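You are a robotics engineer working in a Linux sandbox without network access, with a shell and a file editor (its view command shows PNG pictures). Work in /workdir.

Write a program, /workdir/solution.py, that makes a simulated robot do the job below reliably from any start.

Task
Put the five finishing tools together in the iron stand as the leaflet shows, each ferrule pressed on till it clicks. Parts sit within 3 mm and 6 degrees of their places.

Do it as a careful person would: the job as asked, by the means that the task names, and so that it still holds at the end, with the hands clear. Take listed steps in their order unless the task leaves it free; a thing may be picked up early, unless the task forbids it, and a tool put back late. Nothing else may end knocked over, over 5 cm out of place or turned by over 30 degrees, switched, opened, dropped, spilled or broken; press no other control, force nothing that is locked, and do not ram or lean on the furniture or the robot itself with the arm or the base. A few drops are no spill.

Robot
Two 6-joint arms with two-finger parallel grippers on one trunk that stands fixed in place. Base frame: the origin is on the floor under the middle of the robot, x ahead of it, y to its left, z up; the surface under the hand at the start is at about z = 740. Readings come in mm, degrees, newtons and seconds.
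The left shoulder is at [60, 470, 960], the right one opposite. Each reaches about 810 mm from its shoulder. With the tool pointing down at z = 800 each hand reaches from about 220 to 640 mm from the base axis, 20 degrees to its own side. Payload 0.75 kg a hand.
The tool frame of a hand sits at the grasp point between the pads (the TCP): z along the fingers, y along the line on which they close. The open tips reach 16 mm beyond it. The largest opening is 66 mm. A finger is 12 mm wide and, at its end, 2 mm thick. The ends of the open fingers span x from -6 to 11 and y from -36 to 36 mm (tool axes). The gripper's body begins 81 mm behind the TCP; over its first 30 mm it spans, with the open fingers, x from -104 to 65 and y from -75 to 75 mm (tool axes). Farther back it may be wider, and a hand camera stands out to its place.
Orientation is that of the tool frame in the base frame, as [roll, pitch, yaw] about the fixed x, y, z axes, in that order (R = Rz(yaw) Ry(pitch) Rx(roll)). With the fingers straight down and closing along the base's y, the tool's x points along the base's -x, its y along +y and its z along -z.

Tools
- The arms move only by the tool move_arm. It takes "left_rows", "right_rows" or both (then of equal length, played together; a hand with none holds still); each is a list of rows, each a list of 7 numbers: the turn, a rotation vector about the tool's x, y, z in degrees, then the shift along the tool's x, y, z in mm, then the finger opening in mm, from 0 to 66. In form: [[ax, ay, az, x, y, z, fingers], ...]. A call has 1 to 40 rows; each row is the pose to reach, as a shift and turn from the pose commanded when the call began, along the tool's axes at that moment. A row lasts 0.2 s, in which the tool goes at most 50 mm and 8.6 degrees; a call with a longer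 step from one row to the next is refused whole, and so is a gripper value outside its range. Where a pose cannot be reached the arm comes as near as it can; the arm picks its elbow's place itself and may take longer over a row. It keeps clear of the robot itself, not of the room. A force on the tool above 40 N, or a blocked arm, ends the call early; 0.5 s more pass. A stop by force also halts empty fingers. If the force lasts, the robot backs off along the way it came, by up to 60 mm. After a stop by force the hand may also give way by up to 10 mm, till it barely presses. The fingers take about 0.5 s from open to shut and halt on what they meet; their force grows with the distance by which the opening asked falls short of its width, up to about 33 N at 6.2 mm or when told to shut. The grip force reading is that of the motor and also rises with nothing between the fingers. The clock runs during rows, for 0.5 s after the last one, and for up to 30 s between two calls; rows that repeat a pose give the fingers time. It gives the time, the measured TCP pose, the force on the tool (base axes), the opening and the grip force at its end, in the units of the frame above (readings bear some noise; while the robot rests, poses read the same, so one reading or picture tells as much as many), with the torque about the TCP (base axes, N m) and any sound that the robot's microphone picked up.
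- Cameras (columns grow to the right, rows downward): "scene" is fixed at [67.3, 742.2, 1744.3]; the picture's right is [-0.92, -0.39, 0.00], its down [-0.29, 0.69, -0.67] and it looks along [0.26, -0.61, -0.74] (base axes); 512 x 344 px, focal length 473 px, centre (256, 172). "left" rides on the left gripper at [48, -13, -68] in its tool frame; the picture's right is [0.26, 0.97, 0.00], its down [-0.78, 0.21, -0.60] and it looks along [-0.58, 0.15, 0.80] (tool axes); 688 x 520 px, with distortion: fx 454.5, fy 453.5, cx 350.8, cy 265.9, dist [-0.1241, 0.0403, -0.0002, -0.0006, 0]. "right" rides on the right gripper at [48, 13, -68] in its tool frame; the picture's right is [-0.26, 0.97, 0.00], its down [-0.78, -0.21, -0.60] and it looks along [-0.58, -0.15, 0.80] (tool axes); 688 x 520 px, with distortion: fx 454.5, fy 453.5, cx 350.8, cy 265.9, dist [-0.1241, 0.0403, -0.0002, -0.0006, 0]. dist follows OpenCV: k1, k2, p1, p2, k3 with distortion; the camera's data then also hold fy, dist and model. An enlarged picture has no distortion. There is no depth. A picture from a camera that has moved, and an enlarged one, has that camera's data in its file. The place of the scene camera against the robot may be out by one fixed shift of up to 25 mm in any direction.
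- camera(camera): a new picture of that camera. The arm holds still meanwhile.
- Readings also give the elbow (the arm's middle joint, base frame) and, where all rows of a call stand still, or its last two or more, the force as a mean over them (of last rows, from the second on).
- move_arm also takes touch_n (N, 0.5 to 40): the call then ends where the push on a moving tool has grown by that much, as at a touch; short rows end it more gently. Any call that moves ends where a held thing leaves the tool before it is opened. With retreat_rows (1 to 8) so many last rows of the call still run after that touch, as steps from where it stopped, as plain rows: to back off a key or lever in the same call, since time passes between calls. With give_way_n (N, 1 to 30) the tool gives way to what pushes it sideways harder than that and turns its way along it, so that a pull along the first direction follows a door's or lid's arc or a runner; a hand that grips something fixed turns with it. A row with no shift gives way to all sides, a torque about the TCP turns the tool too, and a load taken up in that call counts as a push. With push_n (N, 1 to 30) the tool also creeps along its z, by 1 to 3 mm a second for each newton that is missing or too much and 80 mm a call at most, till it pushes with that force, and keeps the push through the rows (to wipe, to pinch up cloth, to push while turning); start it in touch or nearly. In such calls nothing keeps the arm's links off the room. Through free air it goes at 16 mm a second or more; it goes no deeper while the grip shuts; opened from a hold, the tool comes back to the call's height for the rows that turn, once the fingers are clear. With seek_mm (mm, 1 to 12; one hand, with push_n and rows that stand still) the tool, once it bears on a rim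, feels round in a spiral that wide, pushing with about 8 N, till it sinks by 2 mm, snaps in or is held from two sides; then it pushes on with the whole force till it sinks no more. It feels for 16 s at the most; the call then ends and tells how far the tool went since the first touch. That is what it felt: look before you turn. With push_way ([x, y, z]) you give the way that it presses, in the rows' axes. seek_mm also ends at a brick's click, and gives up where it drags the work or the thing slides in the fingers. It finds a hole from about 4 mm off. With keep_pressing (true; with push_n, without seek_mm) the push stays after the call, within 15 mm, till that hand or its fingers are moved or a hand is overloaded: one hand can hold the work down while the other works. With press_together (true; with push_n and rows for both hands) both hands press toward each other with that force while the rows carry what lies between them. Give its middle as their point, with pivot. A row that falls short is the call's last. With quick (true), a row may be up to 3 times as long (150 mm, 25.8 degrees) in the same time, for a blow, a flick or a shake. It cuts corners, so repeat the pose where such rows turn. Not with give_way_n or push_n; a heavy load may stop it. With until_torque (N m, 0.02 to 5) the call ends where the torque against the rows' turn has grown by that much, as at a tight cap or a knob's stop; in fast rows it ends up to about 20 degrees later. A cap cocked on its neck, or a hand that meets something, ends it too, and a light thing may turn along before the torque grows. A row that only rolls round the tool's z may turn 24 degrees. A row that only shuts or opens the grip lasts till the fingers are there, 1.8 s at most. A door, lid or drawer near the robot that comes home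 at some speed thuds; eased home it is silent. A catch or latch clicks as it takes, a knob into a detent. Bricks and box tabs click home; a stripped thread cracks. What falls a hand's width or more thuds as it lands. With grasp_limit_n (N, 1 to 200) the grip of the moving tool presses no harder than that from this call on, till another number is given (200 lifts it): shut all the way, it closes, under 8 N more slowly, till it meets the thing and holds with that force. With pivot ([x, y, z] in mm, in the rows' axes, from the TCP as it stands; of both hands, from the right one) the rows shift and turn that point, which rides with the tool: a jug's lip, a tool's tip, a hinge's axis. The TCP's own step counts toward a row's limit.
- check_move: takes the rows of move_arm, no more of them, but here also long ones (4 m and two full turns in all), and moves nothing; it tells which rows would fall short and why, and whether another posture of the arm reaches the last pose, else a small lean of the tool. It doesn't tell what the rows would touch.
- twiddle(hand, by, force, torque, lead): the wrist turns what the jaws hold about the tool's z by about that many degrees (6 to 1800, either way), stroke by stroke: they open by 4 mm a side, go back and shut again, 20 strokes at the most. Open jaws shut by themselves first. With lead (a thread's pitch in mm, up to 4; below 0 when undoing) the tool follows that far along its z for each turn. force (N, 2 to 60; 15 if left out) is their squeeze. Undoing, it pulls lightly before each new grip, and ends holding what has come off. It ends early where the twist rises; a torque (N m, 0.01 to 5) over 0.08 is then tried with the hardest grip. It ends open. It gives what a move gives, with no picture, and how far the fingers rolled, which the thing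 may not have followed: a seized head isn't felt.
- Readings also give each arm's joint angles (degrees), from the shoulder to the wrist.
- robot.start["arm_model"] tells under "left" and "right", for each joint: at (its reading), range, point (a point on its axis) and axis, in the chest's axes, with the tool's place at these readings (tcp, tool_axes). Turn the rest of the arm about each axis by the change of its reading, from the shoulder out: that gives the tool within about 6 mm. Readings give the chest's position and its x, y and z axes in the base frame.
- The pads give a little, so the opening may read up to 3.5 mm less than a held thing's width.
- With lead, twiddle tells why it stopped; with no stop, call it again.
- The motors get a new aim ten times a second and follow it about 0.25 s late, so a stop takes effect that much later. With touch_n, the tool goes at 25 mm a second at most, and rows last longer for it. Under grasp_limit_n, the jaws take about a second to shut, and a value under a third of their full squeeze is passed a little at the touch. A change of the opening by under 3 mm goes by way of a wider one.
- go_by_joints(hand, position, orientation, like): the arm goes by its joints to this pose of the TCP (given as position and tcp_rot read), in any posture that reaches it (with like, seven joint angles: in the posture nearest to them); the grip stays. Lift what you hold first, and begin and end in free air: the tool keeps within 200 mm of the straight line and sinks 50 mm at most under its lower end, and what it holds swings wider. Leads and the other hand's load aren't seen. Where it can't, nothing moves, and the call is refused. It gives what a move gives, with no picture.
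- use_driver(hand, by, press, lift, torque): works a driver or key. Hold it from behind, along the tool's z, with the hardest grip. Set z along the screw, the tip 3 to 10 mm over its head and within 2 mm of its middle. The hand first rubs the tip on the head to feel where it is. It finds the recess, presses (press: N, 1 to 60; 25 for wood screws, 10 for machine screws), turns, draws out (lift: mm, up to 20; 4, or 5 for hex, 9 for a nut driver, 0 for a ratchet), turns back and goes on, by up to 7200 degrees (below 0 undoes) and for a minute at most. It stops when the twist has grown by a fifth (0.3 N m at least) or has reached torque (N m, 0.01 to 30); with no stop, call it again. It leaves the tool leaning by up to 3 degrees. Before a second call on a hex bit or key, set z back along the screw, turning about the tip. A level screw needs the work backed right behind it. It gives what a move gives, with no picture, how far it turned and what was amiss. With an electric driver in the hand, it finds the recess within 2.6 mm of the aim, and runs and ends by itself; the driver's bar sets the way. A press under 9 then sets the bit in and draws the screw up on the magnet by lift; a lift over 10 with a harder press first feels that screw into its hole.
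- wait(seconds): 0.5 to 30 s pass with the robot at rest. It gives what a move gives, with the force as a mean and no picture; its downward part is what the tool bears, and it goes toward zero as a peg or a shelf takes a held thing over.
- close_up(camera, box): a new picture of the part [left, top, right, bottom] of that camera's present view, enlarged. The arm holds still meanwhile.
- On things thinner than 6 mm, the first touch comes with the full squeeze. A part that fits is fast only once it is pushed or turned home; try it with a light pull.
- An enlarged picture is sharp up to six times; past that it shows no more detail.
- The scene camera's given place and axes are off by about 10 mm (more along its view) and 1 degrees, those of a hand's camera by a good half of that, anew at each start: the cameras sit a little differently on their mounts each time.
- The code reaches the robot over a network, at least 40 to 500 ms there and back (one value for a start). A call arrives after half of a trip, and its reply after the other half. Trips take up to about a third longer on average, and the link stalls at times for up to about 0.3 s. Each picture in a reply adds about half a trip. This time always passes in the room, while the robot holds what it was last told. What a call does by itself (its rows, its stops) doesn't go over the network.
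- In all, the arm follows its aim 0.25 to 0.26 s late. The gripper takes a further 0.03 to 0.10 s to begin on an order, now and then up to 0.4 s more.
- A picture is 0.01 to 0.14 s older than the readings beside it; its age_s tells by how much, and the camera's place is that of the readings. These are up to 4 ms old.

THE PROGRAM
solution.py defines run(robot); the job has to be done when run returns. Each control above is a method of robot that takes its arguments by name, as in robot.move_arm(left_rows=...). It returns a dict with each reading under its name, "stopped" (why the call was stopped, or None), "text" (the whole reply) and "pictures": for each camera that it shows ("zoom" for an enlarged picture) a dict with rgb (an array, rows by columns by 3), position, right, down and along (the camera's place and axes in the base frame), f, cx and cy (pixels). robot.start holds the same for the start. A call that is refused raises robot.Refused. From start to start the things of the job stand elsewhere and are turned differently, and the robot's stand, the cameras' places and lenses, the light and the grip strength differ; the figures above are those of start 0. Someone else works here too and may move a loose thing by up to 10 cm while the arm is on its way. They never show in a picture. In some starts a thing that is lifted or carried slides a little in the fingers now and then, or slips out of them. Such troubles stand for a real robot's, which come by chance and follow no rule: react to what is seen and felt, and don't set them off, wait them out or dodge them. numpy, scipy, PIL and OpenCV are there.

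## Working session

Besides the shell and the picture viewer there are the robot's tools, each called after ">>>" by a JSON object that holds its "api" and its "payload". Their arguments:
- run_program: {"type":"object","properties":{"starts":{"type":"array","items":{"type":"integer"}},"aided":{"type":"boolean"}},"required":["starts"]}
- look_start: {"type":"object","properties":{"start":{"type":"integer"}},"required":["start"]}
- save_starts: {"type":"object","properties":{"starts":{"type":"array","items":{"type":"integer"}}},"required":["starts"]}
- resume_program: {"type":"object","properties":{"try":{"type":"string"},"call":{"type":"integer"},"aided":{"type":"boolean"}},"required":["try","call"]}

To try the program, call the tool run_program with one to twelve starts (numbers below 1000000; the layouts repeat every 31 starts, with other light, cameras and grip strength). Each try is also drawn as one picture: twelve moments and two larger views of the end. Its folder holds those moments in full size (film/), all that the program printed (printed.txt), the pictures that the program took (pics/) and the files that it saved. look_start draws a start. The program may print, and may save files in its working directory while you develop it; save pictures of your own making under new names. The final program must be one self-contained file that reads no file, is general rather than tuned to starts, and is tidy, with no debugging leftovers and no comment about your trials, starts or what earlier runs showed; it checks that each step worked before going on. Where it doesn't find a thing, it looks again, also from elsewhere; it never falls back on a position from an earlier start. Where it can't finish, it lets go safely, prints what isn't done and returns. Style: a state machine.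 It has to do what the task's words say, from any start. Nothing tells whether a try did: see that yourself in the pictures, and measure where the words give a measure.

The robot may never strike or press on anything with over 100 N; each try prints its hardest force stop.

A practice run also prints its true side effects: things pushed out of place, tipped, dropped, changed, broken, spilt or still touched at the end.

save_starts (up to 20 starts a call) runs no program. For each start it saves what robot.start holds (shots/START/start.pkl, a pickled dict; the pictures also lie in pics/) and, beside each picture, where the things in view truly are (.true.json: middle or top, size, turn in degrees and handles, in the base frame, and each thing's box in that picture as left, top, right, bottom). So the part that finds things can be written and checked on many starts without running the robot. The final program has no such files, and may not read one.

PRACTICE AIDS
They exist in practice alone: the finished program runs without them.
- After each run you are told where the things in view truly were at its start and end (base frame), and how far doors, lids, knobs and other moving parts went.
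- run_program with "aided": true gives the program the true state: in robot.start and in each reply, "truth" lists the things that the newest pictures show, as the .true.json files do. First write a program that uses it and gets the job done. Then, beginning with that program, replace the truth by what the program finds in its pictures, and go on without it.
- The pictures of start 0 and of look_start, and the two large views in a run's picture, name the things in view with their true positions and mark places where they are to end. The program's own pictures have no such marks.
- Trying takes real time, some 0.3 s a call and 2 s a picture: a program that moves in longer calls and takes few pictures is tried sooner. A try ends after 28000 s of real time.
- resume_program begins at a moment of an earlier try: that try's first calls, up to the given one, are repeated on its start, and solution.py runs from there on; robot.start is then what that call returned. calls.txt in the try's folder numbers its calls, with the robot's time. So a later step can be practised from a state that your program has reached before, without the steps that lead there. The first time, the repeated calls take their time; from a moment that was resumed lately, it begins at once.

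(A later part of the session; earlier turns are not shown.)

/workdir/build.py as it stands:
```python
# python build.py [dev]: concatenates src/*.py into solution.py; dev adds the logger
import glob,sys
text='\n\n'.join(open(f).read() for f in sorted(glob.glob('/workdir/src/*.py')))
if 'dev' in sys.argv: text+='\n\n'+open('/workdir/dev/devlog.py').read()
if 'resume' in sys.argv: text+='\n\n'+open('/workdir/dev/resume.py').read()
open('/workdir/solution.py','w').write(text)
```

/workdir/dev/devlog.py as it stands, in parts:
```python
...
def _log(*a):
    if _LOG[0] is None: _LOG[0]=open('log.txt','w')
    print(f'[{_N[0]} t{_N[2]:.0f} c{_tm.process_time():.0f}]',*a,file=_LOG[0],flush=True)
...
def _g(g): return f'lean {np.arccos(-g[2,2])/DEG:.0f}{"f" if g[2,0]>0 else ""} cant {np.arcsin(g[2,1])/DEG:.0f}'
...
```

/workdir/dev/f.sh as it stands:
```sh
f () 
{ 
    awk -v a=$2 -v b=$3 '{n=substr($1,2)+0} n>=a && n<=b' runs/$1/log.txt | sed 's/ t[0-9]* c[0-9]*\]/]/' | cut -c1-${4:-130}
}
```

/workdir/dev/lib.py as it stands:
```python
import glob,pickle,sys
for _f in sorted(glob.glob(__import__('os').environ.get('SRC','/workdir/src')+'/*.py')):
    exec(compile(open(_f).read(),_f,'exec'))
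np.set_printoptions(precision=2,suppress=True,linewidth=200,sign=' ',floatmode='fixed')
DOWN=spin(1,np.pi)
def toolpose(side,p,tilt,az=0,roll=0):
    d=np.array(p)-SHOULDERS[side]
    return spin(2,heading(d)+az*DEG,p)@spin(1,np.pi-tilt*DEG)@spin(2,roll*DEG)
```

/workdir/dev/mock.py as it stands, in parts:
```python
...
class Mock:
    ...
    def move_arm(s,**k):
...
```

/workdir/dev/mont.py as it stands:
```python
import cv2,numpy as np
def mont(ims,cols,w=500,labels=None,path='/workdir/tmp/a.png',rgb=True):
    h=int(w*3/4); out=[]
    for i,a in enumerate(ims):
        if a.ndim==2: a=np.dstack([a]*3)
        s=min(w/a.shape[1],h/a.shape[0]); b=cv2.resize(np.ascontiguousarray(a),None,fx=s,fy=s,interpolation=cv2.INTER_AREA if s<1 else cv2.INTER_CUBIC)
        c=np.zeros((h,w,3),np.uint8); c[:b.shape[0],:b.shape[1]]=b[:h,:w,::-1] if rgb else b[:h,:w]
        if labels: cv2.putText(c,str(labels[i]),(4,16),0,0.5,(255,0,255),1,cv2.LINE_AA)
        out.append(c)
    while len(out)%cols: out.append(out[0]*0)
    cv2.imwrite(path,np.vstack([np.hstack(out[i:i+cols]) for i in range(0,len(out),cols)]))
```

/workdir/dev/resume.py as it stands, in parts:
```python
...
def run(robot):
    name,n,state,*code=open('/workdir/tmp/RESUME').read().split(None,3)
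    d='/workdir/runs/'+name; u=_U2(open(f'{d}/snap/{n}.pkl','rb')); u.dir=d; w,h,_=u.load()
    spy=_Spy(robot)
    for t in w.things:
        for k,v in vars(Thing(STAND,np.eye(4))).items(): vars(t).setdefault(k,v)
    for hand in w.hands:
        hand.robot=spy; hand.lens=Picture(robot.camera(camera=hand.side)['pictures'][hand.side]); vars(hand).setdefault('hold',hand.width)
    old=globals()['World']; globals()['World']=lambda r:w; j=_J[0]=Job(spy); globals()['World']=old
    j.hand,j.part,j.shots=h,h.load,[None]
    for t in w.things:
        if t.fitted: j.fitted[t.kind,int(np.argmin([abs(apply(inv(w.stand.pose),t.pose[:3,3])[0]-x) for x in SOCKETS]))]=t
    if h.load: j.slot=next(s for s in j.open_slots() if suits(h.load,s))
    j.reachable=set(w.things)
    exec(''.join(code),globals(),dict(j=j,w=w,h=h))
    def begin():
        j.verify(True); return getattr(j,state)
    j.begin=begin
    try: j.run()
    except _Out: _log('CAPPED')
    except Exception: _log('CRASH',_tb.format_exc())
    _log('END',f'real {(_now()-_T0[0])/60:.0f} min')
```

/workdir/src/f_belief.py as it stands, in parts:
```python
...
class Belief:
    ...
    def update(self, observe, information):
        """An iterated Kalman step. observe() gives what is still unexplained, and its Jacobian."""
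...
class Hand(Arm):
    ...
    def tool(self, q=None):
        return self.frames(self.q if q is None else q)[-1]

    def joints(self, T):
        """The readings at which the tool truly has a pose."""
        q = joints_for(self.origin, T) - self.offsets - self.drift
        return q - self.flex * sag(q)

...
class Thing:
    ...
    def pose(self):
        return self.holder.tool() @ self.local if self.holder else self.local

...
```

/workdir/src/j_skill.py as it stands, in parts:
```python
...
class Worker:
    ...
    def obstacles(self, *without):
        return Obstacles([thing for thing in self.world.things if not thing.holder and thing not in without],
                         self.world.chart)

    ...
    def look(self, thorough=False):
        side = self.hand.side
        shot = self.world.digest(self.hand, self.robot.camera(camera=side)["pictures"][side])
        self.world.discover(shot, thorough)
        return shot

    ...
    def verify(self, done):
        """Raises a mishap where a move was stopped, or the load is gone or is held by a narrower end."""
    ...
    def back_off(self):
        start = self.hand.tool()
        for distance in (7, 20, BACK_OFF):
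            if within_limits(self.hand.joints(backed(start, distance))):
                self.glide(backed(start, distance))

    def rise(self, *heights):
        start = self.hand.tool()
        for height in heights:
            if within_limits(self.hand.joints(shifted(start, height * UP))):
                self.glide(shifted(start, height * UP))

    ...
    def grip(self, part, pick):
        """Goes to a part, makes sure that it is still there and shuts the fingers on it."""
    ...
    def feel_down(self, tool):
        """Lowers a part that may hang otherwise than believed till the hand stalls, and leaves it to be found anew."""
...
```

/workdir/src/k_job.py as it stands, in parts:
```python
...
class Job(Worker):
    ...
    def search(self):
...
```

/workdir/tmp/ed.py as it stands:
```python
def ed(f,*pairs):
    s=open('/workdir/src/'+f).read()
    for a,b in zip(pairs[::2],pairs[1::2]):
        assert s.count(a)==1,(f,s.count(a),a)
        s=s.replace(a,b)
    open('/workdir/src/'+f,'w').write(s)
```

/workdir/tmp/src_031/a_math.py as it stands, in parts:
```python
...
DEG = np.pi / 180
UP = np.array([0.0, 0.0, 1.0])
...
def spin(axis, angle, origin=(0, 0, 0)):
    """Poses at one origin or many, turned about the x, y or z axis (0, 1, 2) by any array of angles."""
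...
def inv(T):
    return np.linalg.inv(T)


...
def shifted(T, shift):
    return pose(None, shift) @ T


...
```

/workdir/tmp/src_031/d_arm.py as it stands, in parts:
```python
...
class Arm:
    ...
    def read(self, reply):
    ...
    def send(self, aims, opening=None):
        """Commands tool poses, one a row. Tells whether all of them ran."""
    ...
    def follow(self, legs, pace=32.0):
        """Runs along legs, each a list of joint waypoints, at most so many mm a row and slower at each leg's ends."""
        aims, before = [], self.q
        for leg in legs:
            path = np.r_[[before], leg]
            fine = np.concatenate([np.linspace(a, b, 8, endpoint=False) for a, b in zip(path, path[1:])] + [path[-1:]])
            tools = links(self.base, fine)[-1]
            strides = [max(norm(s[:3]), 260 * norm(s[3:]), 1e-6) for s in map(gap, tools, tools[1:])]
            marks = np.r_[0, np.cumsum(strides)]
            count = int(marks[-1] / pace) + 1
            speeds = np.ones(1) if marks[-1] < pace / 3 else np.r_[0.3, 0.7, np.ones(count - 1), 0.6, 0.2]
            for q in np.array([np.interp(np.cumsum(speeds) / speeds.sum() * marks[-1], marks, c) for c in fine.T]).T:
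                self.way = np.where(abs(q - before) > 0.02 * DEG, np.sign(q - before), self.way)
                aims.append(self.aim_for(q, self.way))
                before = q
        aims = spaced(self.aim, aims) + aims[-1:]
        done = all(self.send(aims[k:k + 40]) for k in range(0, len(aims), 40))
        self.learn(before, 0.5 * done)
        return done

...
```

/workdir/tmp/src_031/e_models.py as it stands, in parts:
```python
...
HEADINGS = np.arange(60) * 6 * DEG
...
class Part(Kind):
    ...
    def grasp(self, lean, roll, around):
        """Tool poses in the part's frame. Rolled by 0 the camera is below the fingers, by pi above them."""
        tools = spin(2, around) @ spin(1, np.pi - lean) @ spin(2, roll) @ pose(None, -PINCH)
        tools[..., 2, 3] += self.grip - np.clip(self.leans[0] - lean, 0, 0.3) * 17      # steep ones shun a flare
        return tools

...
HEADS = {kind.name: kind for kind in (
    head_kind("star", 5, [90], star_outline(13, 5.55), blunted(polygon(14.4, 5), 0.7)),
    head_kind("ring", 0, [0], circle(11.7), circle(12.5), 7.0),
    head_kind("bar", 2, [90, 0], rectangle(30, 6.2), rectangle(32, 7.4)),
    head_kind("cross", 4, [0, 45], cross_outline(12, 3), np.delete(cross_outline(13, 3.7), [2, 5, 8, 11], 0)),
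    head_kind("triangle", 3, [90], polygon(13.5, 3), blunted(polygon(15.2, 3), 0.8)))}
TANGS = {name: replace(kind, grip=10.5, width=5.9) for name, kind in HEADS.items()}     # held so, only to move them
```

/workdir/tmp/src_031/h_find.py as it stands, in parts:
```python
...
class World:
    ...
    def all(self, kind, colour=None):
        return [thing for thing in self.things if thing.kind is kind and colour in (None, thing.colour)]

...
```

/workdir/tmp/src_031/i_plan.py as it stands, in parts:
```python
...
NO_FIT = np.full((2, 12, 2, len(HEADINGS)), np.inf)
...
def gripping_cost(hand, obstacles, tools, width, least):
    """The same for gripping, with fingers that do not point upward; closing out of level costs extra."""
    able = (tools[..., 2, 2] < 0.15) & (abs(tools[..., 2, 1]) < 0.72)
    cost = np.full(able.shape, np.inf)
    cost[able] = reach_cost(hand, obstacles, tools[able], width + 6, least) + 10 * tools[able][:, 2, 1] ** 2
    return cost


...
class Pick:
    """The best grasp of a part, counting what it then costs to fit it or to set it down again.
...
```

```bash
cd /workdir; . dev/f.sh; f 033_start157 0 400 140 | grep -v "steer\|press" | head -150
```

```text
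[0] RECOVER 
[1] MISHAP recover the part slipped out
[1] RECOVER 
[1]   forget ring [263.3 -39.8 838.8]
[4]  pic1 wide r 
[4]   new ring [255.3  -9.8 748.0] tilt 77
[4] CHOOSE 
[4] SEARCH ["the yellow tool's ring"]
[5]   travel miss [ -16.2   -2.8    7.3   19.6   -6.6 -115.4] [ 76.4  40.0  66.1 -21.2  87.5 -59.7]
[6]  pic2 wide r ring:0.81/0.3
[7]  pic3 zoom r ring:0.76/0.1
[7]   ident ring [256.1  -6.9 747.4] 1 | 4.0 5.1 3.0 4.5 3.4
[7] CHOOSE 
[7] PICK ring[256.1  -6.9 747.4] right cost 2.7 w13 lean 62f cant 0 slot
[8]   travel miss [  -0.1    6.3  -23.0  -18.8   37.5 -133.4] [ 60.5  30.9  96.3  17.1  43.7 -41.8]
[9]  pic4 wide r ring:0.81/0.2
[10]  pic5 zoom r ring:0.76/0.0
[10]   ident ring [256.0  -6.7 747.4] 2 | 8.1 10.3 6.4 9.1 6.8
[14] RECOVER 
[18]  pic6 wide r ring:0.87/0.3
[18] CHOOSE 
[18] PICK ring[255.9  -6.9 747.5] left cost 3.9 w13 lean 80 cant 0 slot
[20]   travel miss [  63.3   65.0  -48.8   -8.4    6.8 -169.9] [  0.0 -15.0 105.0   0.0  90.0   0.0]
[21]   travel miss [ 17.1 -14.9   8.2   0.8   6.9  -6.1] [-66.6  42.9  72.2  -3.9  64.2  22.7]
[22]  pic7 wide l stan:0.91/0.6 whit^:0.80/0.2 red^:0.85/1.7 ring:0.86/0.7 ferr^:0.86/0.2 ferr^:0.76/0.2 ferr^:0.71/0.1
[23]  pic8 zoom l ring:0.74/0.2
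[23]   ident ring [255.8  -7.8 747.4] 3 | 12.0 15.3 8.7 13.1 9.7
[26] RECOVER 
[30]  pic9 wide l red^:0.87/0.4 star^:0.70/1.2 cros:0.77/0.1
[30] CHOOSE 
[30] PICK ring[255.7  -7.8 747.4] left cost 5.7 w13 lean 80f cant 0 slot
[31]   travel miss [ 17.9 -15.9   7.6   0.3   7.2  -5.7] [ -66.5   40.7   76.3   -3.7   61.1 -157.5]
[32]  pic10 wide l bar:0.79/0.2 ring:0.85/1.9
[33]  pic11 zoom l ring:0.77/0.5
[33]   ident ring [256.5  -5.4 747.8] 4 | 16.5 20.5 12.4 18.1 12.8
[36] RECOVER 
[40]  pic12 wide l bar:0.67/0.0
[40] CHOOSE 
[40] PICK bar[304.9 150.0 745.9] right cost 3.8 w13 lean 62f cant 0 slot
[41]   travel miss [  46.3   -1.9  -41.1   -4.9   35.9 -157.9] [  0.0 -15.0 105.0   0.0  90.0   0.0]
[43]   travel miss [-26.3  15.9 -28.4 -23.6  57.6 -87.3] [ 62.6  52.1  60.4  19.4  45.4 -37.2]
[44]  pic13 wide r tria:0.61/0.6
[45]  pic14 zoom r 
[45] MISHAP grip the part is not to be seen
[45] RECOVER 
[47]  pic15 wide r tria:0.62/0.1
[47] CHOOSE 
[47] PICK bar[304.9 150.0 745.9] left cost 4.3 w13 lean 86 cant 0 slot
[48]   travel miss [-3.2  1.3  1.6 -2.4 -3.2  1.4] [  0.0 -15.0 105.0   0.0  90.0   0.0]
[50]   travel miss [ 90.8  13.7 -88.0  -8.0  67.0 -84.3] [-55.4  26.9 102.4   3.1  53.2  32.7]
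[51]  pic16 wide l 
[52]  pic17 zoom l 
[52] MISHAP grip the part is not to be seen
[52] RECOVER 
[53]   forget bar [304.9 150.0 745.9]
[53]  pic18 wide l 
[53] CHOOSE 
[53] SEARCH ["the green tool's bar"]
[55]   travel miss [  61.5    3.8  -60.2    1.8   27.7 -114.3] [-50.5  30.4  73.5 -10.1  97.9 -21.4]
[56]  pic19 wide l 
[58]   travel miss [  23.3   11.4  -81.2   29.5   47.9 -121.0] [-27.9   8.7 107.0 -22.8  76.4 -53.9]
[59]  pic20 wide l stan:0.86/0.0 ring:0.65/0.1
[59]   new bar [303.9 142.9 746.5] tilt 90
[60]  pic21 zoom l bar:0.63/2.4
[60]   ident bar [305.5 149.1 746.7] 1 | 1.6 1.3 2.9 1.6 2.0
[60] CHOOSE 
[60] PICK bar[305.5 149.1 746.7] left cost 3.0 w13 lean 65f cant 0 slot
[61]   travel miss [ 55.8 -20.7 -55.9  -4.3  45.0 -19.9] [ -60.5   41.1   80.7   11.1   80.0 -155.1]
[62]  pic22 wide l stan:0.86/0.0 bar:0.67/0.1 ring:0.63/0.0
[63]  pic23 zoom l bar:0.69/2.4
[63]   ident bar [303.0 148.9 746.6] 2 | 3.2 2.5 5.9 3.1 4.0
[67] RECOVER 
[68]  pic24 wide l stan:0.74/0.0 bar:0.70/0.9
[68] CHOOSE 
[68] PICK bar[303.9 148.9 746.5] left cost 4.4 w13 lean 87 cant 0 slot
[70]   travel miss [  51.9  -34.3  -15.1 -183.8  -21.8  114.4] [-57.6  24.3 107.2   7.9  47.3  26.2]
[71]  pic25 wide l 
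[72]  pic26 zoom l 
[72] MISHAP grip the part is not to be seen
[72] RECOVER 
[73]  pic27 wide l 
[73] CHOOSE 
[73] PICK ring[256.8  -5.3 747.9] left cost 7.1 w13 lean 95 cant 0 slot
[75]   travel miss [ 41.9 -14.7 -50.0  11.5 -11.1 -48.4] [-60.8  33.8  92.1 -21.1  42.8  40.1]
[76]  pic28 wide l 
[77]  pic29 zoom l 
[77] MISHAP grip the part is not to be seen
[77] RECOVER 
[83]  pic30 wide l 
[83] CHOOSE 
[83] PICK bar[303.9 148.9 746.5] right cost 7.0 w13 lean 67 cant 0 slot
[84]   travel miss [ -71.8  -23.6   49.0  121.9   35.5 -165.1] [  0.0 -15.0 105.0   0.0  90.0   0.0]
[85]   travel miss [-4.5  1.4  4.5  1.8 -3.4 -1.9] [ 64.7  52.9  56.9   9.6  50.3 149.7]
[86]  pic31 wide r bar:0.80/0.5 ring:x1
[87]  pic32 zoom r bar:0.80/0.1
[87]   ident bar [303.7 148.5 746.2] 3 | 5.7 4.4 10.7 5.0 6.4
[88] STOPPED stopped in row 7 (right hand): the force on the tool passed its limit at 40 N (the readings are from after the stop); the comma
[90] MISHAP grip the move was stopped
[90] RECOVER 
[94]  pic33 wide r bar:0.84/0.1 ring:x1
[94] CHOOSE 
[94] PICK bar[303.8 148.5 746.2] right cost 7.4 w13 lean 61f cant 0 slot
[96]  pic34 wide r bar:0.76/0.2
[97]  pic35 zoom r bar:0.68/0.0
[97]   ident bar [304.1 148.6 746.1] 4 | 6.2 4.2 14.6 5.9 7.5
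[99]  pic36 wide r bar:0.69/0.1
[106]   width 11.9
[108] MISHAP pick_up the part slipped out
[108] RECOVER 
[108]   forget bar [303.5 147.8 778.2]
[109] STOPPED stopped in row 1 (right hand): the held thing left the tool; the commanded pose is now the measured one
[111] MISHAP recover the move was stopped
[111] RECOVER 
[117]  pic37 wide r 
[117] CHOOSE 
[117] SEARCH ["the green tool's bar"]
[119]  pic38 wide r stan:0.85/0.0 red^:0.73/0.1 cros:0.68/0.1 ring:0.79/0.8
[119]   new bar [302.9 155.2 746.5] tilt 90
[120]  pic39 zoom r bar:0.77/2.6
[120]   ident bar [301.9 158.2 745.9] 1 | 1.7 1.2 5.1 1.3 1.7
[120] CHOOSE 
[120] PICK bar[301.9 158.2 745.9] left cost 4.1 w13 lean 70f cant 0 slot
[122]   travel miss [-11.3 -74.1  66.3 112.3  52.0  -5.7] [ -59.2   36.6   88.0    9.7   73.6 -161.1]
[123]  pic40 wide l 
[124]  pic41 zoom l 
[124] MISHAP grip the part is not to be seen
[124] RECOVER 
[125]  pic42 wide l 
[125] CHOOSE 
[125] PICK bar[301.9 158.2 745.9] left cost 4.5 w13 lean 85 cant 0 slot
[127]   travel miss [-41.7 -81.9  39.1 153.8  27.1 -90.6] [-56.4  27.0 102.6   5.7  54.7  22.6]
[128]  pic43 wide l 
[129]  pic44 zoom l 
[129] MISHAP grip the part is not to be seen
[129] RECOVER 
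[133]   forget bar [301.9 158.2 745.9]
[133]  pic45 wide l 
[133] CHOOSE 
[133] SEARCH ["the green tool's bar"]
[134]   travel miss [  -9.5  -60.7   75.9  177.1   27.3 -105.6] [-54.9  28.7  76.3  -1.9  98.5  -1.5]
[135]  pic46 wide l 
[137]   travel miss [-12.5 -47.2  30.3  -8.0  -8.5  58.3] [-43.0  14.1  99.3  -2.2  90.1  -1.8]
[138]  pic47 wide l cros:0.73/0.0
[138]   new bar [303.0 156.3 746.5] tilt 90
[139]  pic48 zoom l bar:0.75/0.7
[139]   ident bar [303.3 159.8 746.4] 1 | 1.5 0.8 5.1 1.1 2.4
[139] CHOOSE 
[139] PICK bar[303.3 159.8 746.4] left cost 4.3 w13 lean 79f cant 0 slot
[141]   travel miss [ 71.2 -70.9  38.9 -26.8  44.1 333.8] [ -57.4   28.7  100.0    8.3   59.8 -159.7]
[142]  pic49 wide l 
```

```bash
cd /workdir; cat runs/02[5-9]_*/log.txt runs/03[01]_*/log.txt | grep "travel miss" | sed 's/.*travel miss//' | python -c "
import sys,re,numpy as np
v=[np.array(re.findall(r'-?\d+\.\d',l),float) for l in sys.stdin]
print(len(v)); v.sort(key=lambda a:-abs(a[:6]).max())
for a in v[:14]: print(a[:6],a[6:])"; grep -h "travel miss" runs/02[5-9]_*/log.txt runs/03[01]_*/log.txt -c | paste -sd' '
```

```text
5
[ 0.1 -1.7  2.9 -0.1 -1.6  0.3] [ 37.3  55.2  24.5  -8.2  88.4 113.3]
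[ 2.5 -1.4 -1.1  0.8  1.   1. ] [ -64.4   49.1   85.8   88.4   33.5 -117.7]
[ 0.1  1.4 -2.3 -0.   1.1 -0.1] [-35.7  47.2  31.8  -4.7 101.6 -37.8]
[ 0.1  1.1 -2.2 -0.4  1.  -0. ] [-19.8  39.4  47.4 -22.6 101.4 -66.4]
[-0.1 -0.3  0.6  2.1 -0.  -1.7] [ 34.2  42.7  80.3 103.3  25.9  65.2]
0 0 0 0 0 0 0 0 0 0 0 0 0 0 1 0 0 0 0 0 0 0 0 0 0 0 0 0 0 0 0 0 0 0 0 0 0 1 0 0 0 0 0 0 1 0 0 0 0 0 0 0 0 0 0 0 0 0 0 0 1 0 0 0 0 0 1 0 0 0 0 0 0
```

```bash
cd /workdir; cat > tmp/e1.py <<'EOF'
import sys; sys.path.insert(0,'tmp')
from ed import ed
ed('d_arm.py', """        done = all(self.send(aims[k:k + 40]) for k in range(0, len(aims), 40))
""", """        done = all(self.send(aims[k:k + 40]) for k in range(0, len(aims), 40)) and abs(self.q - before).max() < 6 * DEG
""")
EOF
python tmp/e1.py; python - <<'EOF'
s=open('/workdir/dev/resume.py').read()
s=s.replace("""    exec(''.join(code),globals(),dict(j=j,w=w,h=h))
    def begin():
        j.verify(True); return getattr(j,state)
""","""    def begin():
        globals().update(j=j,w=w,h=h,spy=spy); exec(open('/workdir/tmp/RESUME.py').read(),globals())
        j.verify(True); return getattr(j,state)
""").replace("vars(hand).setdefault('hold',hand.width)","vars(hand).setdefault('hold',hand.width); q=hand.q; hand.read(robot.start); _log('resumed',(hand.q-q)/DEG)")
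open('/workdir/dev/resume.py','w').write(s)
EOF
echo "031_start157 109 weigh_up" > tmp/RESUME
cat > tmp/RESUME.py <<'EOF'
_ring=w.all(HEADS['ring'])[0]; _slot=(HEADS['ring'],1)
j.choose=lambda c=j.choose: None if _slot in j.fitted else c()
j.look()
_p=Pick.__new__(Pick); _p.cost,_p.hand,_p.obstacles,_p.part=np.inf,None,j.obstacles(_ring),_ring
_p.search(h,TANGS['ring'],NO_FIT[0],8,3000)
j.part,j.pick,j.slot=_ring,_p,_slot
j.grip(_ring,_p)
spy.move_arm(**{h.side+'_rows':[[0,0,0,0,0,0,0]]*5},grasp_limit_n=2)
_t=h.tool()
for _z in (8,20,32,44,56,70): h.follow([h.joints(shifted(_t,_z*UP)[None])],8)
h.read(spy.move_arm(**{h.side+'_rows':[[0,0,0,0,0,0,0]]*5},grasp_limit_n=200))
_log('dangling, width',h.width)
_ring.local=_ring.local@pose(None,(0,0,-18.5)); h.hold=11.2
EOF
python build.py dev resume
```

```text
(no output)
```

>>> {"api": "resume_program", "payload": {"try": "031_start157", "call": 476}}

```text
start 157: the program ran to its end; ended at 1150 s after 228 calls; force stops 0; side effects: none; picture: runs/034_start157/film.png
truly, at the start (base frame, mm): iron tool stand middle [514.0, 38.0, 757.0], turned -91.0 degrees; red handle middle [449.0, 114.0, 785.0], turned -64.0 degrees; star head middle [606.0, -228.0, 749.0], turned -5.0 degrees; yellow handle middle [578.0, 224.0, 785.0], turned -41.0 degrees; ring head middle [257.0, -13.0, 748.0], turned 12.0 degrees; green handle middle [448.0, 230.0, 785.0], turned -108.0 degrees; bar head middle [569.0, -128.0, 746.0], turned -97.0 degrees; blue handle middle [429.0, 168.0, 785.0], turned -84.0 degrees; cross head middle [376.0, -31.0, 748.0], turned 176.0 degrees; white handle middle [415.0, 65.0, 785.0], turned 73.0 degrees; triangle head middle [509.0, -228.0, 750.0], turned 61.0 degrees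; ferrule middle [339.0, 53.0, 747.0], turned -171.0 degrees; ferrule middle [580.0, 107.0, 747.0], turned -154.0 degrees; ferrule middle [377.0, 286.0, 747.0], turned -133.0 degrees; ferrule middle [358.0, -267.0, 747.0], turned -116.0 degrees; ferrule middle [375.0, 118.0, 747.0], turned -133.0 degrees
truly, at the end (base frame, mm): iron tool stand middle [514.0, 38.0, 757.0], turned -91.0 degrees; red handle middle [516.0, 138.0, 795.0], turned -58.0 degrees; star head middle [515.0, 137.0, 845.0], turned 124.0 degrees; yellow handle middle [515.0, 88.0, 795.0], turned -146.0 degrees; ring head middle [515.0, 89.0, 845.0], turned 170.0 degrees; green handle middle [514.0, 38.0, 795.0], turned -134.0 degrees; bar head middle [513.0, 38.0, 845.0], turned 86.0 degrees; blue handle middle [513.0, -11.0, 795.0], turned 47.0 degrees; cross head middle [376.0, -31.0, 748.0], turned 176.0 degrees; white handle middle [512.0, -61.0, 795.0], turned 55.0 degrees; triangle head middle [509.0, -228.0, 750.0], turned 61.0 degrees; ferrule middle [513.0, -11.0, 833.0], turned 167.0 degrees; ferrule middle [516.0, 138.0, 833.0], turned -164.0 degrees; ferrule middle [514.0, 38.0, 833.0], turned 107.0 degrees; ferrule middle [512.0, -61.0, 833.0], turned -34.0 degrees; ferrule middle [515.0, 88.0, 833.0], turned -142.0 degrees
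Not done: the blue tool's cross, the white tool's triangle
```

```bash
cd /workdir; . dev/f.sh; f 034_start157 0 400 140 | grep -v "steer" | head -130
```

```text
[0] resumed [ 0.2 -0.6  0.5 -0.1 -0.1 -0.1]
[0] resumed [ 0.1  0.1 -0.2 -0.3  0.3  0.6]
[1]  pic1 wide r bar:0.70/0.2 cros:0.83/0.1 ring:0.70/0.0
[3]  pic2 wide r ring:0.82/0.0
[4]  pic3 zoom r ring:0.69/0.0
[4]   ident ring [259.0 -11.6 748.0] 3 | 11.4 14.6 6.2 13.1 8.4
[6]  pic4 wide r ring:0.81/0.0
[13] MISHAP grip the fingers missed the part
[13] RECOVER 
[17]  pic5 wide r ring:0.53/2.4
[17] CHOOSE 
[17] PICK bar[304.8 150.3 745.7] right cost 4.1 w13 lean 64f cant 0 slot
[19]  pic6 wide r bar:0.75/0.1
[20]  pic7 zoom r bar:0.65/0.1
[20]   ident bar [304.7 149.8 746.2] 5 | 1.9 -2.4 18.9 4.1 4.8
[22]  pic8 wide r bar:0.68/0.2
[33]   width 11.6
[35] WEIGH_UP 
[36]  pic9 zoom r bar*:0.55/1.5
[36]   ident bar [305.7 148.4 781.0] 6 | 0.6 -8.6 22.3 2.4 3.3
[36]   turn cost 1.6 lean 64f cant -0 pinch at [ 0.1  0.1 29.2]
[36] FIT the green tool's bar
[38]  pic10 wide r gree^:0.76/0.1 bar*:0.64/1.0 star^:0.67/0.4 ferr^:0.81/0.3 ferr^:0.98/0.0
[41]  pic11 zoom r gree^:0.80/0.1 bar*:0.73/4.7 ferr^:0.96/0.0
[52]   dip [ 0.4 -0.9 -0.4]
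[53]   press 3.5 went -0.1 [-0.7 -0.5  0.3  1.0 -3.3  0.7] F [-4.2 -7.8  5.2]
[54]   lift [ 1.2 -1.8 -0.3]
[55]  pic12 zoom r gree^:0.85/0.1 bar*:0.64/2.1 ferr^:0.97/0.0
[66]   dip [ 1.1 -1.0  1.3]
[67]   press 3.5 went 0.0 [-0.5 -0.4 -1.3  0.9 -2.5  0.8] F [-4.5 -7.7  5.1]
[68]   lift [ 1.8 -1.2  1.2]
[69]  pic13 zoom r gree^:0.70/0.3 bar*:0.68/1.7 ferr^:0.96/0.0
[73]   dip [ 0.1 -0.7  0.5]
[74]   press 3.5 went 0.5 [-0.8 -0.2 -0.0  0.8 -0.0  1.1] F [-1.1 -1.3 -0.3]
[75]   lift [ 0.8 -0.9  0.2]
[76]  pic14 zoom r gree^:0.83/0.1 bar*:0.67/1.5 ferr^:0.95/0.0
[78]   dip [0.4 0.1 0.8]
[79]   press 3.5 went 0.3 [-1.1 -0.8 -0.5  0.8 -1.5  0.6] F [-0.7  0.4 -0.1]
[80]   lift [1.6 0.7 0.9]
[81]  pic15 zoom r gree^:0.84/0.1 bar*:0.72/1.1 ferr^:0.96/0.0
[86]   dip [-0.1  0.0  0.3]
[87]   press 3.5 went -0.1 [-0.5 -0.5 -0.4  0.6 -1.8  0.8] F [-1.7 -2.0  3.6]
[88]   lift [0.6 0.2 2.8]
[89]  pic16 zoom r gree^:0.86/0.1 bar*:0.68/1.0 ferr^:0.95/0.0
[100]   dip [-0.3  0.3  0.4]
[101]   press 3.5 went -0.1 [-0.6 -0.4 -0.5  0.8 -1.8  0.8] F [-1.9 -3.4  4.1]
[102]   lift [0.3 0.2 0.4]
[103]  pic17 zoom r gree^:0.85/0.1 bar*:0.70/0.3 ferr^:0.95/0.0
[107]   dip [0.7 1.2 0.5]
[108]   press 3.5 went -0.1 [-0.7 -0.5 -0.6  0.9 -1.1  0.8] F [ -7.7 -13.7   5.3]
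[109]   lift [1.8 1.3 0.9]
[110]  pic18 zoom r gree^:0.83/0.0 bar*:0.69/0.3 ferr^:0.96/0.0
[112]   dip [-2.0 -0.2 -1.6]
[113]   press 3.5 went 3.6 [ 0.5 -0.2  5.2  0.6 -1.3  1.9] F [-0.3 -0.5 -1.1]
[113] SEAT depth 5.2
[114]   press 5.0 went 0.6 [ -0.2  -0.7 -14.2   0.9   0.3   1.4] F [1.2 0.9 2.7]
[115]   press 7.0 went 7.2 [ 0.3 -0.1 -7.0  1.2 -1.5  0.8] F [ 1.5  5.3 -2.8]
[116]   press 7.0 went 0.3 [-0.4 -1.6 -6.6  0.5 -1.0  0.7] F [-1.8 -1.9  4.2]
[117]   press 9.0 went 0.1 [-0.7 -1.9 -6.5  0.6 -0.7  0.6] F [-3.8 -6.0  5.9]
[118]   press 11.0 went -0.3 [-1.5 -2.2 -6.8  0.6 -0.2  0.5] F [-2.5 -5.8  7.4]
[119]   press 13.0 went 0.3 [-1.7 -2.3 -6.5  0.7  0.1  0.5] F [ -8.0 -11.7   9.4]
[120] RELEASE depth 14.1
[125] CHECK 
[126]  pic19 wide r stan:0.81/0.7 gree^:0.76/0.3 yell^:0.71/0.1 red^:0.70/0.5 bar^:0.62/1.3 star^:0.63/0.8 ferr^:0.56/0.7 ferr^:0.72/0.0 fer
[127]  pic20 zoom r stan:0.85/0.4 gree^:0.67/0.2 yell^:0.64/0.6 bar^:0.67/0.6 ferr^:0.81/0.1 ferr^:0.89/0.0 ferr^:0.81/0.1
[127]   fault the green tool's bar turned [-1.6  1.4 -0.5] tilt 1.6 yaw -9.3
[127] MEND the green tool's bar
[130]  pic21 wide l stan:0.84/0.3 blue^:0.62/2.0 whit^:0.77/0.1 gree^:0.78/0.2 yell^:0.89/0.6 red^:0.88/0.2 bar^:0.71/0.2 ferr^:0.87/0.4 fer
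[132]  pic22 wide l stan:0.82/0.1 gree^:0.77/0.2 yell^:0.90/0.3 red^:0.87/0.3 bar^:0.71/0.6 ferr^:0.89/0.0 ferr^:0.89/0.0 ferr^:0.96/0.0 fer
[138]   width 11.6
[139]  pic23 zoom l yell^:0.86/0.2 bar*:0.53/1.5 ferr^:0.92/0.0 ferr^:0.96/0.4
[151] SEAT depth 18.2
[152]   press 4.3 went 1.7 [-1.4  0.8 -0.1  2.0  1.1  1.2] F [-8.6 16.2  5.1]
[153]   press 2.6 went 0.3 [-0.8 -0.6  0.2  1.3  0.7  1.2] F [-5.3  7.5  1.5]
[154] RELEASE depth 20.0
[159] CHECK 
[160]  pic24 wide l stan:0.83/0.1 gree^:0.89/0.1 yell^:0.89/0.1 red^:0.84/0.2 bar^:0.69/0.5 ferr^:0.89/0.1 ferr^:0.88/0.0 ferr^:0.87/0.4 fer
[161]  pic25 zoom l stan:0.86/0.0 gree^:0.75/0.1 yell^:0.80/0.2 bar^:0.63/0.5 ferr^:0.87/0.0 ferr^:0.85/0.1 ferr^:0.93/0.0
[161]   fault the green tool's bar None [-0.6  0.3 -0.5] tilt 0.1 yaw -2.1
[161] CHOOSE 
[161] PICK ring[257.0 -11.6 747.6] left cost 5.9 w13 lean 80f cant 0 slot
[164]  pic26 wide l ring:0.79/0.4
[165]  pic27 zoom l ring:0.77/0.0
[165]   ident ring [257.4 -11.3 747.7] 4 | 14.3 19.6 7.4 16.4 10.3
[169]  pic28 wide l ring:0.79/0.7
[174]   width 11.6
[176] WEIGH_UP 
[177]  pic29 zoom l ring*:0.70/1.3
[177]   ident ring [256.4 -10.5 782.0] 5 | 15.6 24.0 6.6 18.4 11.2
[177]   turn cost inf lean 80f cant -1 pinch at [ 0.5 -0.1 26.5]
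[177] RELAY 
[177]   turn cost inf lean 80f cant -1 pinch at [ 0.5 -0.1 26.5]
[177]   set down [364.7  39.8 742.2]
[179]  pic30 wide l ring*:0.75/0.8
[182]   press 5.2 went 3.6 [-0.2 -0.5 -0.2 -0.4  0.6  0.2] F [-5.3  8.3  4.2]
[183]   press 1.6 went -0.1 [-1.0  0.6 -0.3 -0.1  0.8  0.1] F [-1.0  1.0  3.1]
[189]  pic31 wide l stan:0.66/3.8 cros:0.81/0.0 ring:0.81/2.7
[189] CHOOSE 
[189] PICK ring[354.4  63.8 747.2] left cost 2.5 w13 lean 66f cant 0 slot
[191]  pic32 wide l whit^:0.93/0.1 tria:0.61/0.6 cros:0.79/0.0 ring:0.79/0.3
[192]  pic33 zoom l ring:0.79/0.1
[192]   ident ring [354.3  63.7 747.7] 6 | 17.6 29.5 6.4 21.0 11.5
[194]  pic34 wide l cros:0.78/0.0 ring:0.83/0.1
[200]   width 11.4
[202] WEIGH_UP 
[203]  pic35 zoom l ring*:0.69/0.6
[203]   ident ring [354.5  61.9 785.2] 7 | 18.3 33.6 4.3 22.2 10.4
[203]   turn cost 3.1 lean 66f cant -0 pinch at [ 0.1 -0.0 28.0]
[203] FIT the yellow tool's ring
[205]  pic36 wide l yell^:0.92/0.3 star^:0.81/0.3 ring*:0.78/0.9 ferr^:0.92/0.0
[209]  pic37 zoom l yell^:0.90/0.2 star^:0.75/0.2 ring*:0.70/0.1 ferr^:0.90/0.5 ferr^:0.94/0.0
[211]   dip [ 0.1  0.7 -3.3]
[211] SEAT depth 3.3
[212]   press 5.0 went 4.3 [  0.2  -0.5 -12.4  -0.1   0.1   0.0] F [-1.3  2.7  3.3]
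[213]   press 5.0 went 4.4 [ 0.5 -0.9 -7.9 -0.3  0.0  0.0] F [-3.5  5.5  4.3]
[214]   press 5.0 went 5.5 [ 0.7 -1.5 -2.4 -0.5 -0.1  0.0] F [-5.2  7.7  3.5]
[215]   press 4.9 went 2.6 [-0.2 -0.6  0.2 -0.3  0.2  0.2] F [-3.4  5.2  3.8]
[216]   press 2.5 went -0.1 [-0.5  0.4  0.1 -0.0  0.4  0.4] F [ 4.6 -5.8 -0.2]
[217] RELEASE depth 20.0
[222] CHECK 
[223]  pic38 wide l stan:0.78/3.1 red^:0.86/0.3 bar^:0.72/0.1 star^:0.74/0.1 ring^:0.77/0.3 ferr^:0.83/0.0 ferr^:0.86/0.0 ferr^:0.90/0.1 fer
[224]  pic39 zoom l stan:0.95/0.2 red^:0.80/0.2 bar^:0.63/0.2 star^:0.69/0.2 ring^:0.72/0.2 ferr^:0.90/0.1 ferr^:0.90/0.0 ferr^:0.90/0.0
[224]   fault the yellow tool's ring None [-0.2  0.4 -0.3] tilt 0.2
[224] FINISH 
[226] END real 9 min
```

```bash
cd /workdir; . dev/f.sh; f 034_start157 0 17 140; grep -h "fingers missed" runs/0[23][0-9]_*/log.txt | wc -l; grep -h -A14 "PICK.* w6 " runs/02[5-9]_*/log.txt runs/03[01]_*/log.txt | grep "PICK.* w6\|width\|MISHAP" | sed 's/ t[0-9]* c[0-9]*\]/]/' | cut -c1-110 | head -70;  python dev/snap.py 034_start157 3 4 5
```

```text
[0] resumed [ 0.2 -0.6  0.5 -0.1 -0.1 -0.1]
[0] resumed [ 0.1  0.1 -0.2 -0.3  0.3  0.6]
[1]  pic1 wide r bar:0.70/0.2 cros:0.83/0.1 ring:0.70/0.0
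[3]  pic2 wide r ring:0.82/0.0
[4]  pic3 zoom r ring:0.69/0.0
[4]   ident ring [259.0 -11.6 748.0] 3 | 11.4 14.6 6.2 13.1 8.4
[6]  pic4 wide r ring:0.81/0.0
[9]   steer 0.8 1 [ 0.6  0.6 -0.0 -0.0 -0.2  0.1]
[13] MISHAP grip the fingers missed the part
[13] RECOVER 
[17]  pic5 wide r ring:0.53/2.4
[17] CHOOSE 
[17] PICK bar[304.8 150.3 745.7] right cost 4.1 w13 lean 64f cant 0 slot
10
[97] PICK triangle[ 557.6 -221.8  750.0] right cost 16.5 w6 lean 102f cant 0 FETCH
[116]   width 4.8
[43] PICK triangle[561.3 -41.6 750.1] right cost 24.3 w6 lean 111f cant 11 FETCH
[61]   width 4.7
[71] PICK triangle[616.4 -45.7 749.8] right cost 21.0 w6 lean 102f cant 0 FETCH
[91]   width 4.3
[533] PICK bar[390.5 -88.2 746.8] right cost 14.6 w6 lean 96f cant 0 FETCH
[543]   width 4.9
[100] PICK triangle[ 561.4 -219.4  749.8] right cost 16.5 w6 lean 98f cant -2 FETCH
[119]   width 4.4
[123] MISHAP pick_up the move was stopped
[42] PICK triangle[561.3 -38.6 750.1] right cost 26.8 w6 lean 120 cant -16 FETCH
[62]   width 4.7
[40] PICK triangle[617.0 -42.5 749.9] right cost 20.6 w6 lean 103f cant 0 FETCH
[58]   width 4.4
[170] PICK bar[ 567.5 -121.3  745.8] right cost 15.6 w6 lean 77f cant 0 FETCH
[184]   width 4.5
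[77] PICK triangle[ 597.2 -173.1  750.2] right cost 16.0 w6 lean 87f cant -0 FETCH
[88]   width 4.4
[213] PICK cross[ 415.6 -216.3  747.9] right cost 18.8 w6 lean 79f cant 1 FETCH
[233]   width 4.6
[41] PICK bar[390.9 -88.3 746.5] right cost 15.3 w6 lean 102f cant 0 FETCH
[50]   width 5.1
[49] PICK triangle[561.9 -40.6 750.2] right cost 22.1 w6 lean 119 cant -2 FETCH
[68]   width 4.5
[41] PICK triangle[615.9 -44.3 750.2] right cost 19.8 w6 lean 104f cant 0 FETCH
[59]   width 4.8
[96] PICK triangle[ 559.7 -219.3  751.2] right cost 16.0 w6 lean 98f cant 0 FETCH
[106]   width 4.3
```

View /workdir/tmp/a.png

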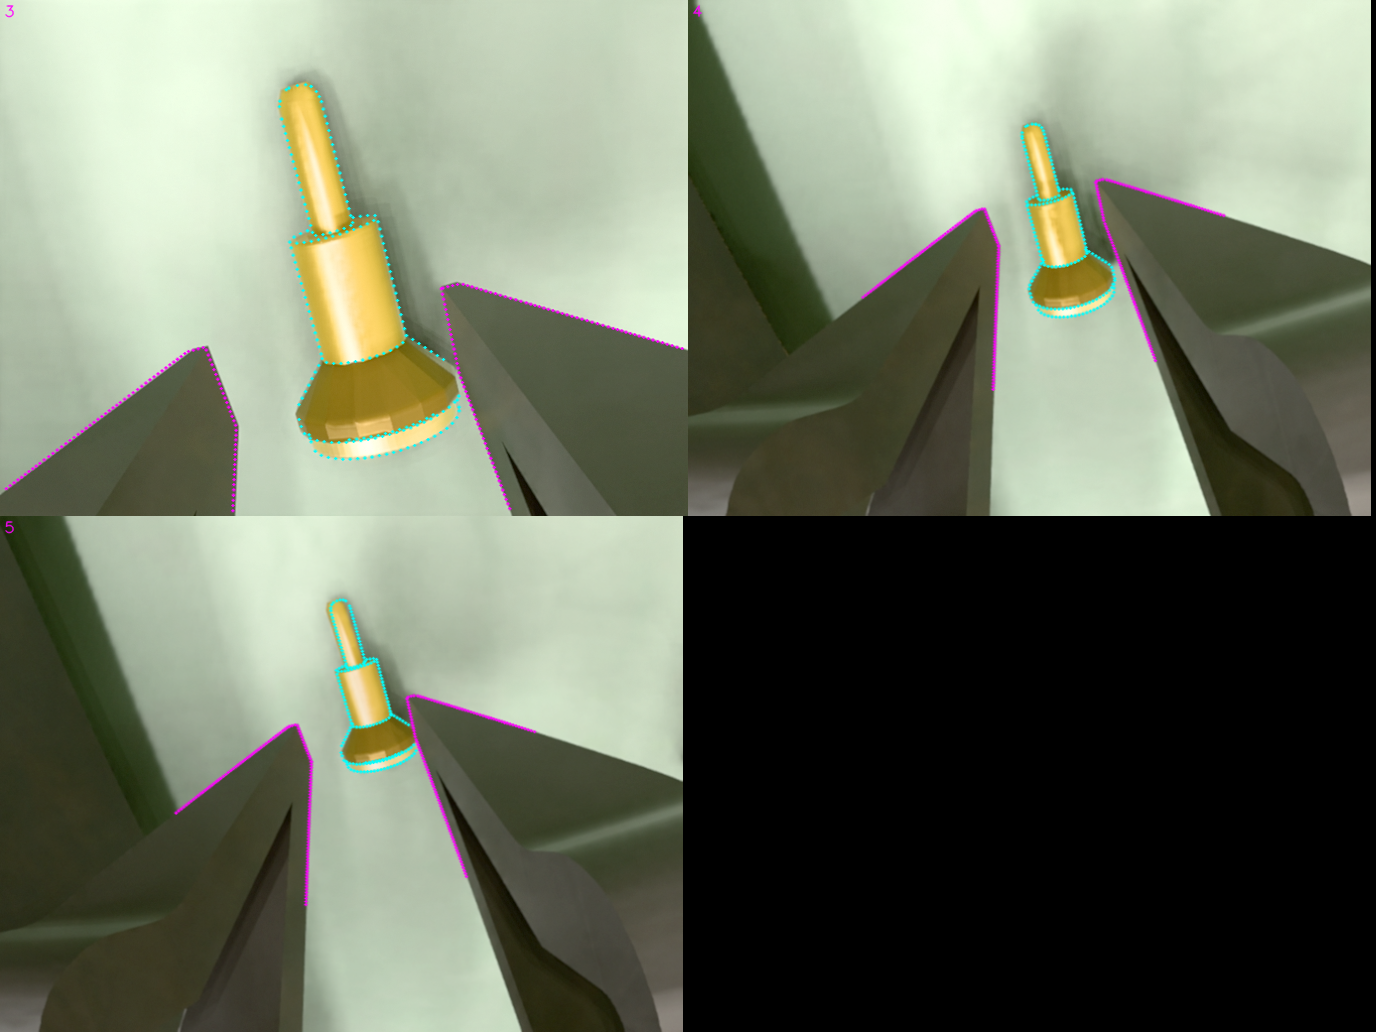

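```bash
cd /workdir; cat > tmp/RESUME.py <<'EOF'
_ring=w.all(HEADS['ring'])[0]; _slot=(HEADS['ring'],1)
j.choose=lambda c=j.choose: None if _slot in j.fitted or len(j.fitted)>11 else c()
_cand=j.candidates; j.candidates=lambda s: _cand(s) if s==_slot or sys._getframe(1).f_code.co_name!='<listcomp>' or sys._getframe(2).f_code.co_name!='choose' else []
j.look()
for _k in range(5):
    try:
        _p=Pick.__new__(Pick); _p.cost,_p.hand,_p.obstacles,_p.part=np.inf,None,j.obstacles(_ring),_ring
        _p.search(h,replace(TANGS['ring'],grip=13),NO_FIT[0],8,3000+_k)
        _p.grasp=_p.grasp@pose(None,(0,0,0.5*_k))
        j.part,j.pick,j.slot=_ring,_p,_slot
        j.grip(_ring,_p); break
    except Mishap:
        j.back_off(); j.look()
spy.move_arm(**{h.side+'_rows':[[0,0,0,0,0,0,0]]*5},grasp_limit_n=2)
_t=h.tool()
for _z in (8,20,32,44,56,70): h.follow([h.joints(shifted(_t,_z*UP)[None])],8)
h.read(spy.move_arm(**{h.side+'_rows':[[0,0,0,0,0,0,0]]*5},grasp_limit_n=200))
_log('dangling, width',h.width)
_ring.local=_ring.local@pose(None,(0,0,-16)); h.hold=11.2
EOF
python --version
```

```text
Python 3.13.15
```

>>> {"api": "resume_program", "payload": {"try": "031_start157", "call": 476}}

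```text
start 157: the program ran to its end; ended at 961 s after 83 calls; force stops 0; side effects: none; picture: runs/035_start157/film.png
truly, at the start (base frame, mm): iron tool stand middle [514.0, 38.0, 757.0], turned -91.0 degrees; red handle middle [449.0, 114.0, 785.0], turned -64.0 degrees; star head middle [606.0, -228.0, 749.0], turned -5.0 degrees; yellow handle middle [578.0, 224.0, 785.0], turned -41.0 degrees; ring head middle [257.0, -13.0, 748.0], turned 12.0 degrees; green handle middle [448.0, 230.0, 785.0], turned -108.0 degrees; bar head middle [569.0, -128.0, 746.0], turned -97.0 degrees; blue handle middle [429.0, 168.0, 785.0], turned -84.0 degrees; cross head middle [376.0, -31.0, 748.0], turned 176.0 degrees; white handle middle [415.0, 65.0, 785.0], turned 73.0 degrees; triangle head middle [509.0, -228.0, 750.0], turned 61.0 degrees; ferrule middle [339.0, 53.0, 747.0], turned -171.0 degrees; ferrule middle [580.0, 107.0, 747.0], turned -154.0 degrees; ferrule middle [377.0, 286.0, 747.0], turned -133.0 degrees; ferrule middle [358.0, -267.0, 747.0], turned -116.0 degrees; ferrule middle [375.0, 118.0, 747.0], turned -133.0 degrees
truly, at the end (base frame, mm): iron tool stand middle [514.0, 38.0, 757.0], turned -91.0 degrees; red handle middle [516.0, 138.0, 795.0], turned -58.0 degrees; star head middle [515.0, 137.0, 845.0], turned 124.0 degrees; yellow handle middle [515.0, 88.0, 795.0], turned -147.0 degrees; ring head middle [515.0, 88.0, 845.0], turned 99.0 degrees; green handle middle [514.0, 38.0, 795.0], turned -134.0 degrees; bar head middle [304.0, 147.0, 747.0], turned 0.0 degrees; blue handle middle [513.0, -11.0, 795.0], turned 47.0 degrees; cross head middle [376.0, -31.0, 748.0], turned 176.0 degrees; white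 handle middle [512.0, -61.0, 795.0], turned 55.0 degrees; triangle head middle [509.0, -228.0, 750.0], turned 61.0 degrees; ferrule middle [513.0, -11.0, 833.0], turned 167.0 degrees; ferrule middle [516.0, 138.0, 833.0], turned -164.0 degrees; ferrule middle [514.0, 38.0, 833.0], turned 107.0 degrees; ferrule middle [512.0, -61.0, 833.0], turned -34.0 degrees; ferrule middle [515.0, 88.0, 833.0], turned -142.0 degrees
Not done: the green tool's bar, the blue tool's cross, the white tool's triangle
```

```bash
cd /workdir; . dev/f.sh; f 035_start157 0 400 140 | grep -v "steer" | head -70
```

```text
[0] resumed [ 0.2 -0.6  0.5 -0.1 -0.1 -0.1]
[0] resumed [ 0.1  0.1 -0.2 -0.3  0.3  0.6]
[1]  pic1 wide r bar:0.69/0.2 cros:0.83/0.1 ring:0.69/0.0
[3]  pic2 wide r ring:0.78/0.0
[4]  pic3 zoom r ring:0.75/0.0
[4]   ident ring [259.0 -11.7 747.6] 3 | 11.4 14.8 6.5 13.2 9.2
[6]  pic4 wide r ring:0.76/0.1
[21]   width 4.8
[29] dangling, width 4.7
[29] RECOVER 
[31] WEIGH_UP 
[32]  pic5 zoom r ring*:0.69/2.8
[32]   ident ring [259.0 -13.1 852.4] 4 | 13.8 18.9 7.9 16.1 11.4
[32]   turn cost inf lean 88f cant 0 pinch at [-1.2 -0.0 12.6]
[32] RELAY 
[32]   turn cost inf lean 88f cant 0 pinch at [-1.2 -0.0 12.6]
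[32]   set down [334.7 -54.8 742.2]
[34]  pic6 wide r cros:0.84/0.1 ring*:0.74/0.5
[38]   press 3.4 went 1.7 [ 0.8  1.5  0.0  0.3 -0.5  0.1] F [ -7.5 -10.6   5.8]
[39]   press 1.7 went -0.0 [ 0.8  1.4  0.0  0.3 -0.5  0.1] F [ -6.8 -10.9   6.4]
[45]  pic7 wide r cros:0.78/0.0 ring:0.76/1.2
[45] CHOOSE 
[45] PICK ring[322.2 -77.3 747.3] right cost 2.5 w13 lean 66f cant 0 slot
[47]  pic8 wide r stan:0.62/0.2 yell^:0.91/0.1 cros:0.71/0.1 ring:0.71/1.0
[48]  pic9 zoom r ring:0.78/0.1
[48]   ident ring [322.3 -76.5 747.8] 5 | 15.6 24.2 7.4 18.6 12.0
[50]  pic10 wide r cros:0.77/0.0 ring:0.77/0.1
[56]   width 11.5
[58] WEIGH_UP 
[59]  pic11 zoom r cros:0.85/0.0 ring*:0.68/1.0
[59]   ident ring [322.0 -76.2 783.8] 6 | 16.4 28.2 5.3 19.8 10.9
[59]   turn cost 1.2 lean 65f cant 0 pinch at [-0.3 -0.2 29.7]
[59] FIT the yellow tool's ring
[61]  pic12 wide r yell^:0.83/0.1 star^:0.67/0.2 ring*:0.76/1.2 ferr^:0.96/0.0
[64]  pic13 zoom r yell^:0.82/0.0 star^:0.65/0.1 ring*:0.67/0.1 ferr^:0.96/0.0
[67]   dip [-0.6 -1.3 -2.5]
[67] SEAT depth 2.5
[68]   press 5.0 went 7.3 [  0.4   1.3 -10.2   0.7   0.1  -0.2] F [ -9.1 -14.4   4.0]
[69]   press 5.0 went 6.5 [ 0.5  1.0 -3.7  0.6  0.1 -0.3] F [ -6.6 -12.6   4.3]
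[70]   press 5.0 went 4.0 [ 0.1 -0.8  0.4  0.4  0.6 -0.6] F [-2.0 -3.7  2.5]
[71]   press 2.5 went 0.2 [-0.1  0.2  0.6  0.2  0.3 -0.2] F [0.6 1.0 0.3]
[72] RELEASE depth 20.4
[77] CHECK 
[78]  pic14 wide r stan:0.82/0.6 yell^:0.73/0.2 red^:0.77/0.2 star^:0.66/0.4 ring^:0.69/0.4 ferr^:0.84/0.2 ferr^:0.93/0.1 ferr^:0.91/0.4
[79]  pic15 zoom r gree^:0.66/0.3 yell^:0.65/0.2 red^:0.89/0.1 star^:0.67/0.2 ring^:0.72/0.4 ferr^:0.85/0.2 ferr^:0.83/0.1 ferr^:0.92/0.1
[79]   fault the yellow tool's ring None [-0.5  0.7 -0.6] tilt 0.1
[79] FINISH 
[81] END real 3 min
```

```bash
cd /workdir; cat > tmp/RESUME.py <<'EOF'
_ring=w.all(HEADS['ring'])[0]; _slot=(HEADS['ring'],1)
j.choose=lambda c=j.choose: None if _slot in j.fitted else c()
j.open_slots=lambda o=j.open_slots: [s for s in o() if s==_slot]
j.look()
for _k in range(5):
    try:
        _p=Pick.__new__(Pick); _p.cost,_p.hand,_p.obstacles,_p.part=np.inf,None,j.obstacles(_ring),_ring
        _kind=replace(TANGS['ring'],grip=13,lean_range=np.array([130,142])*DEG)
        _p.search(h,_kind,NO_FIT[0],8,8000+_k)
        _p.grasp=_p.grasp@pose(None,(0,0,0.5*_k))
        j.part,j.pick,j.slot=_ring,_p,_slot
        j.grip(_ring,_p); break
    except Mishap:
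        j.back_off(); j.look()
j.rise(8,35,60); j.look()
_true=_ring.local; _log('held',_g(inv(_true)))
# face down, by feel, believed 25 mm higher in the hand than it is
_rests=np.array([spin(2,a,(330,-110,0))@HEADS['ring'].rests[-1] for a in HEADINGS])
_c=gripping_cost(h,j.obstacles(),_rests@inv(_true),6,0); _T=_rests[_c.argmin()]@inv(_true); _log('cost',_c.min())
j.feel_down(shifted(_T,-14*UP)); j.look()
state='choose'
EOF
echo "031_start157 109 choose" > tmp/RESUME
```

```text
(no output)
```

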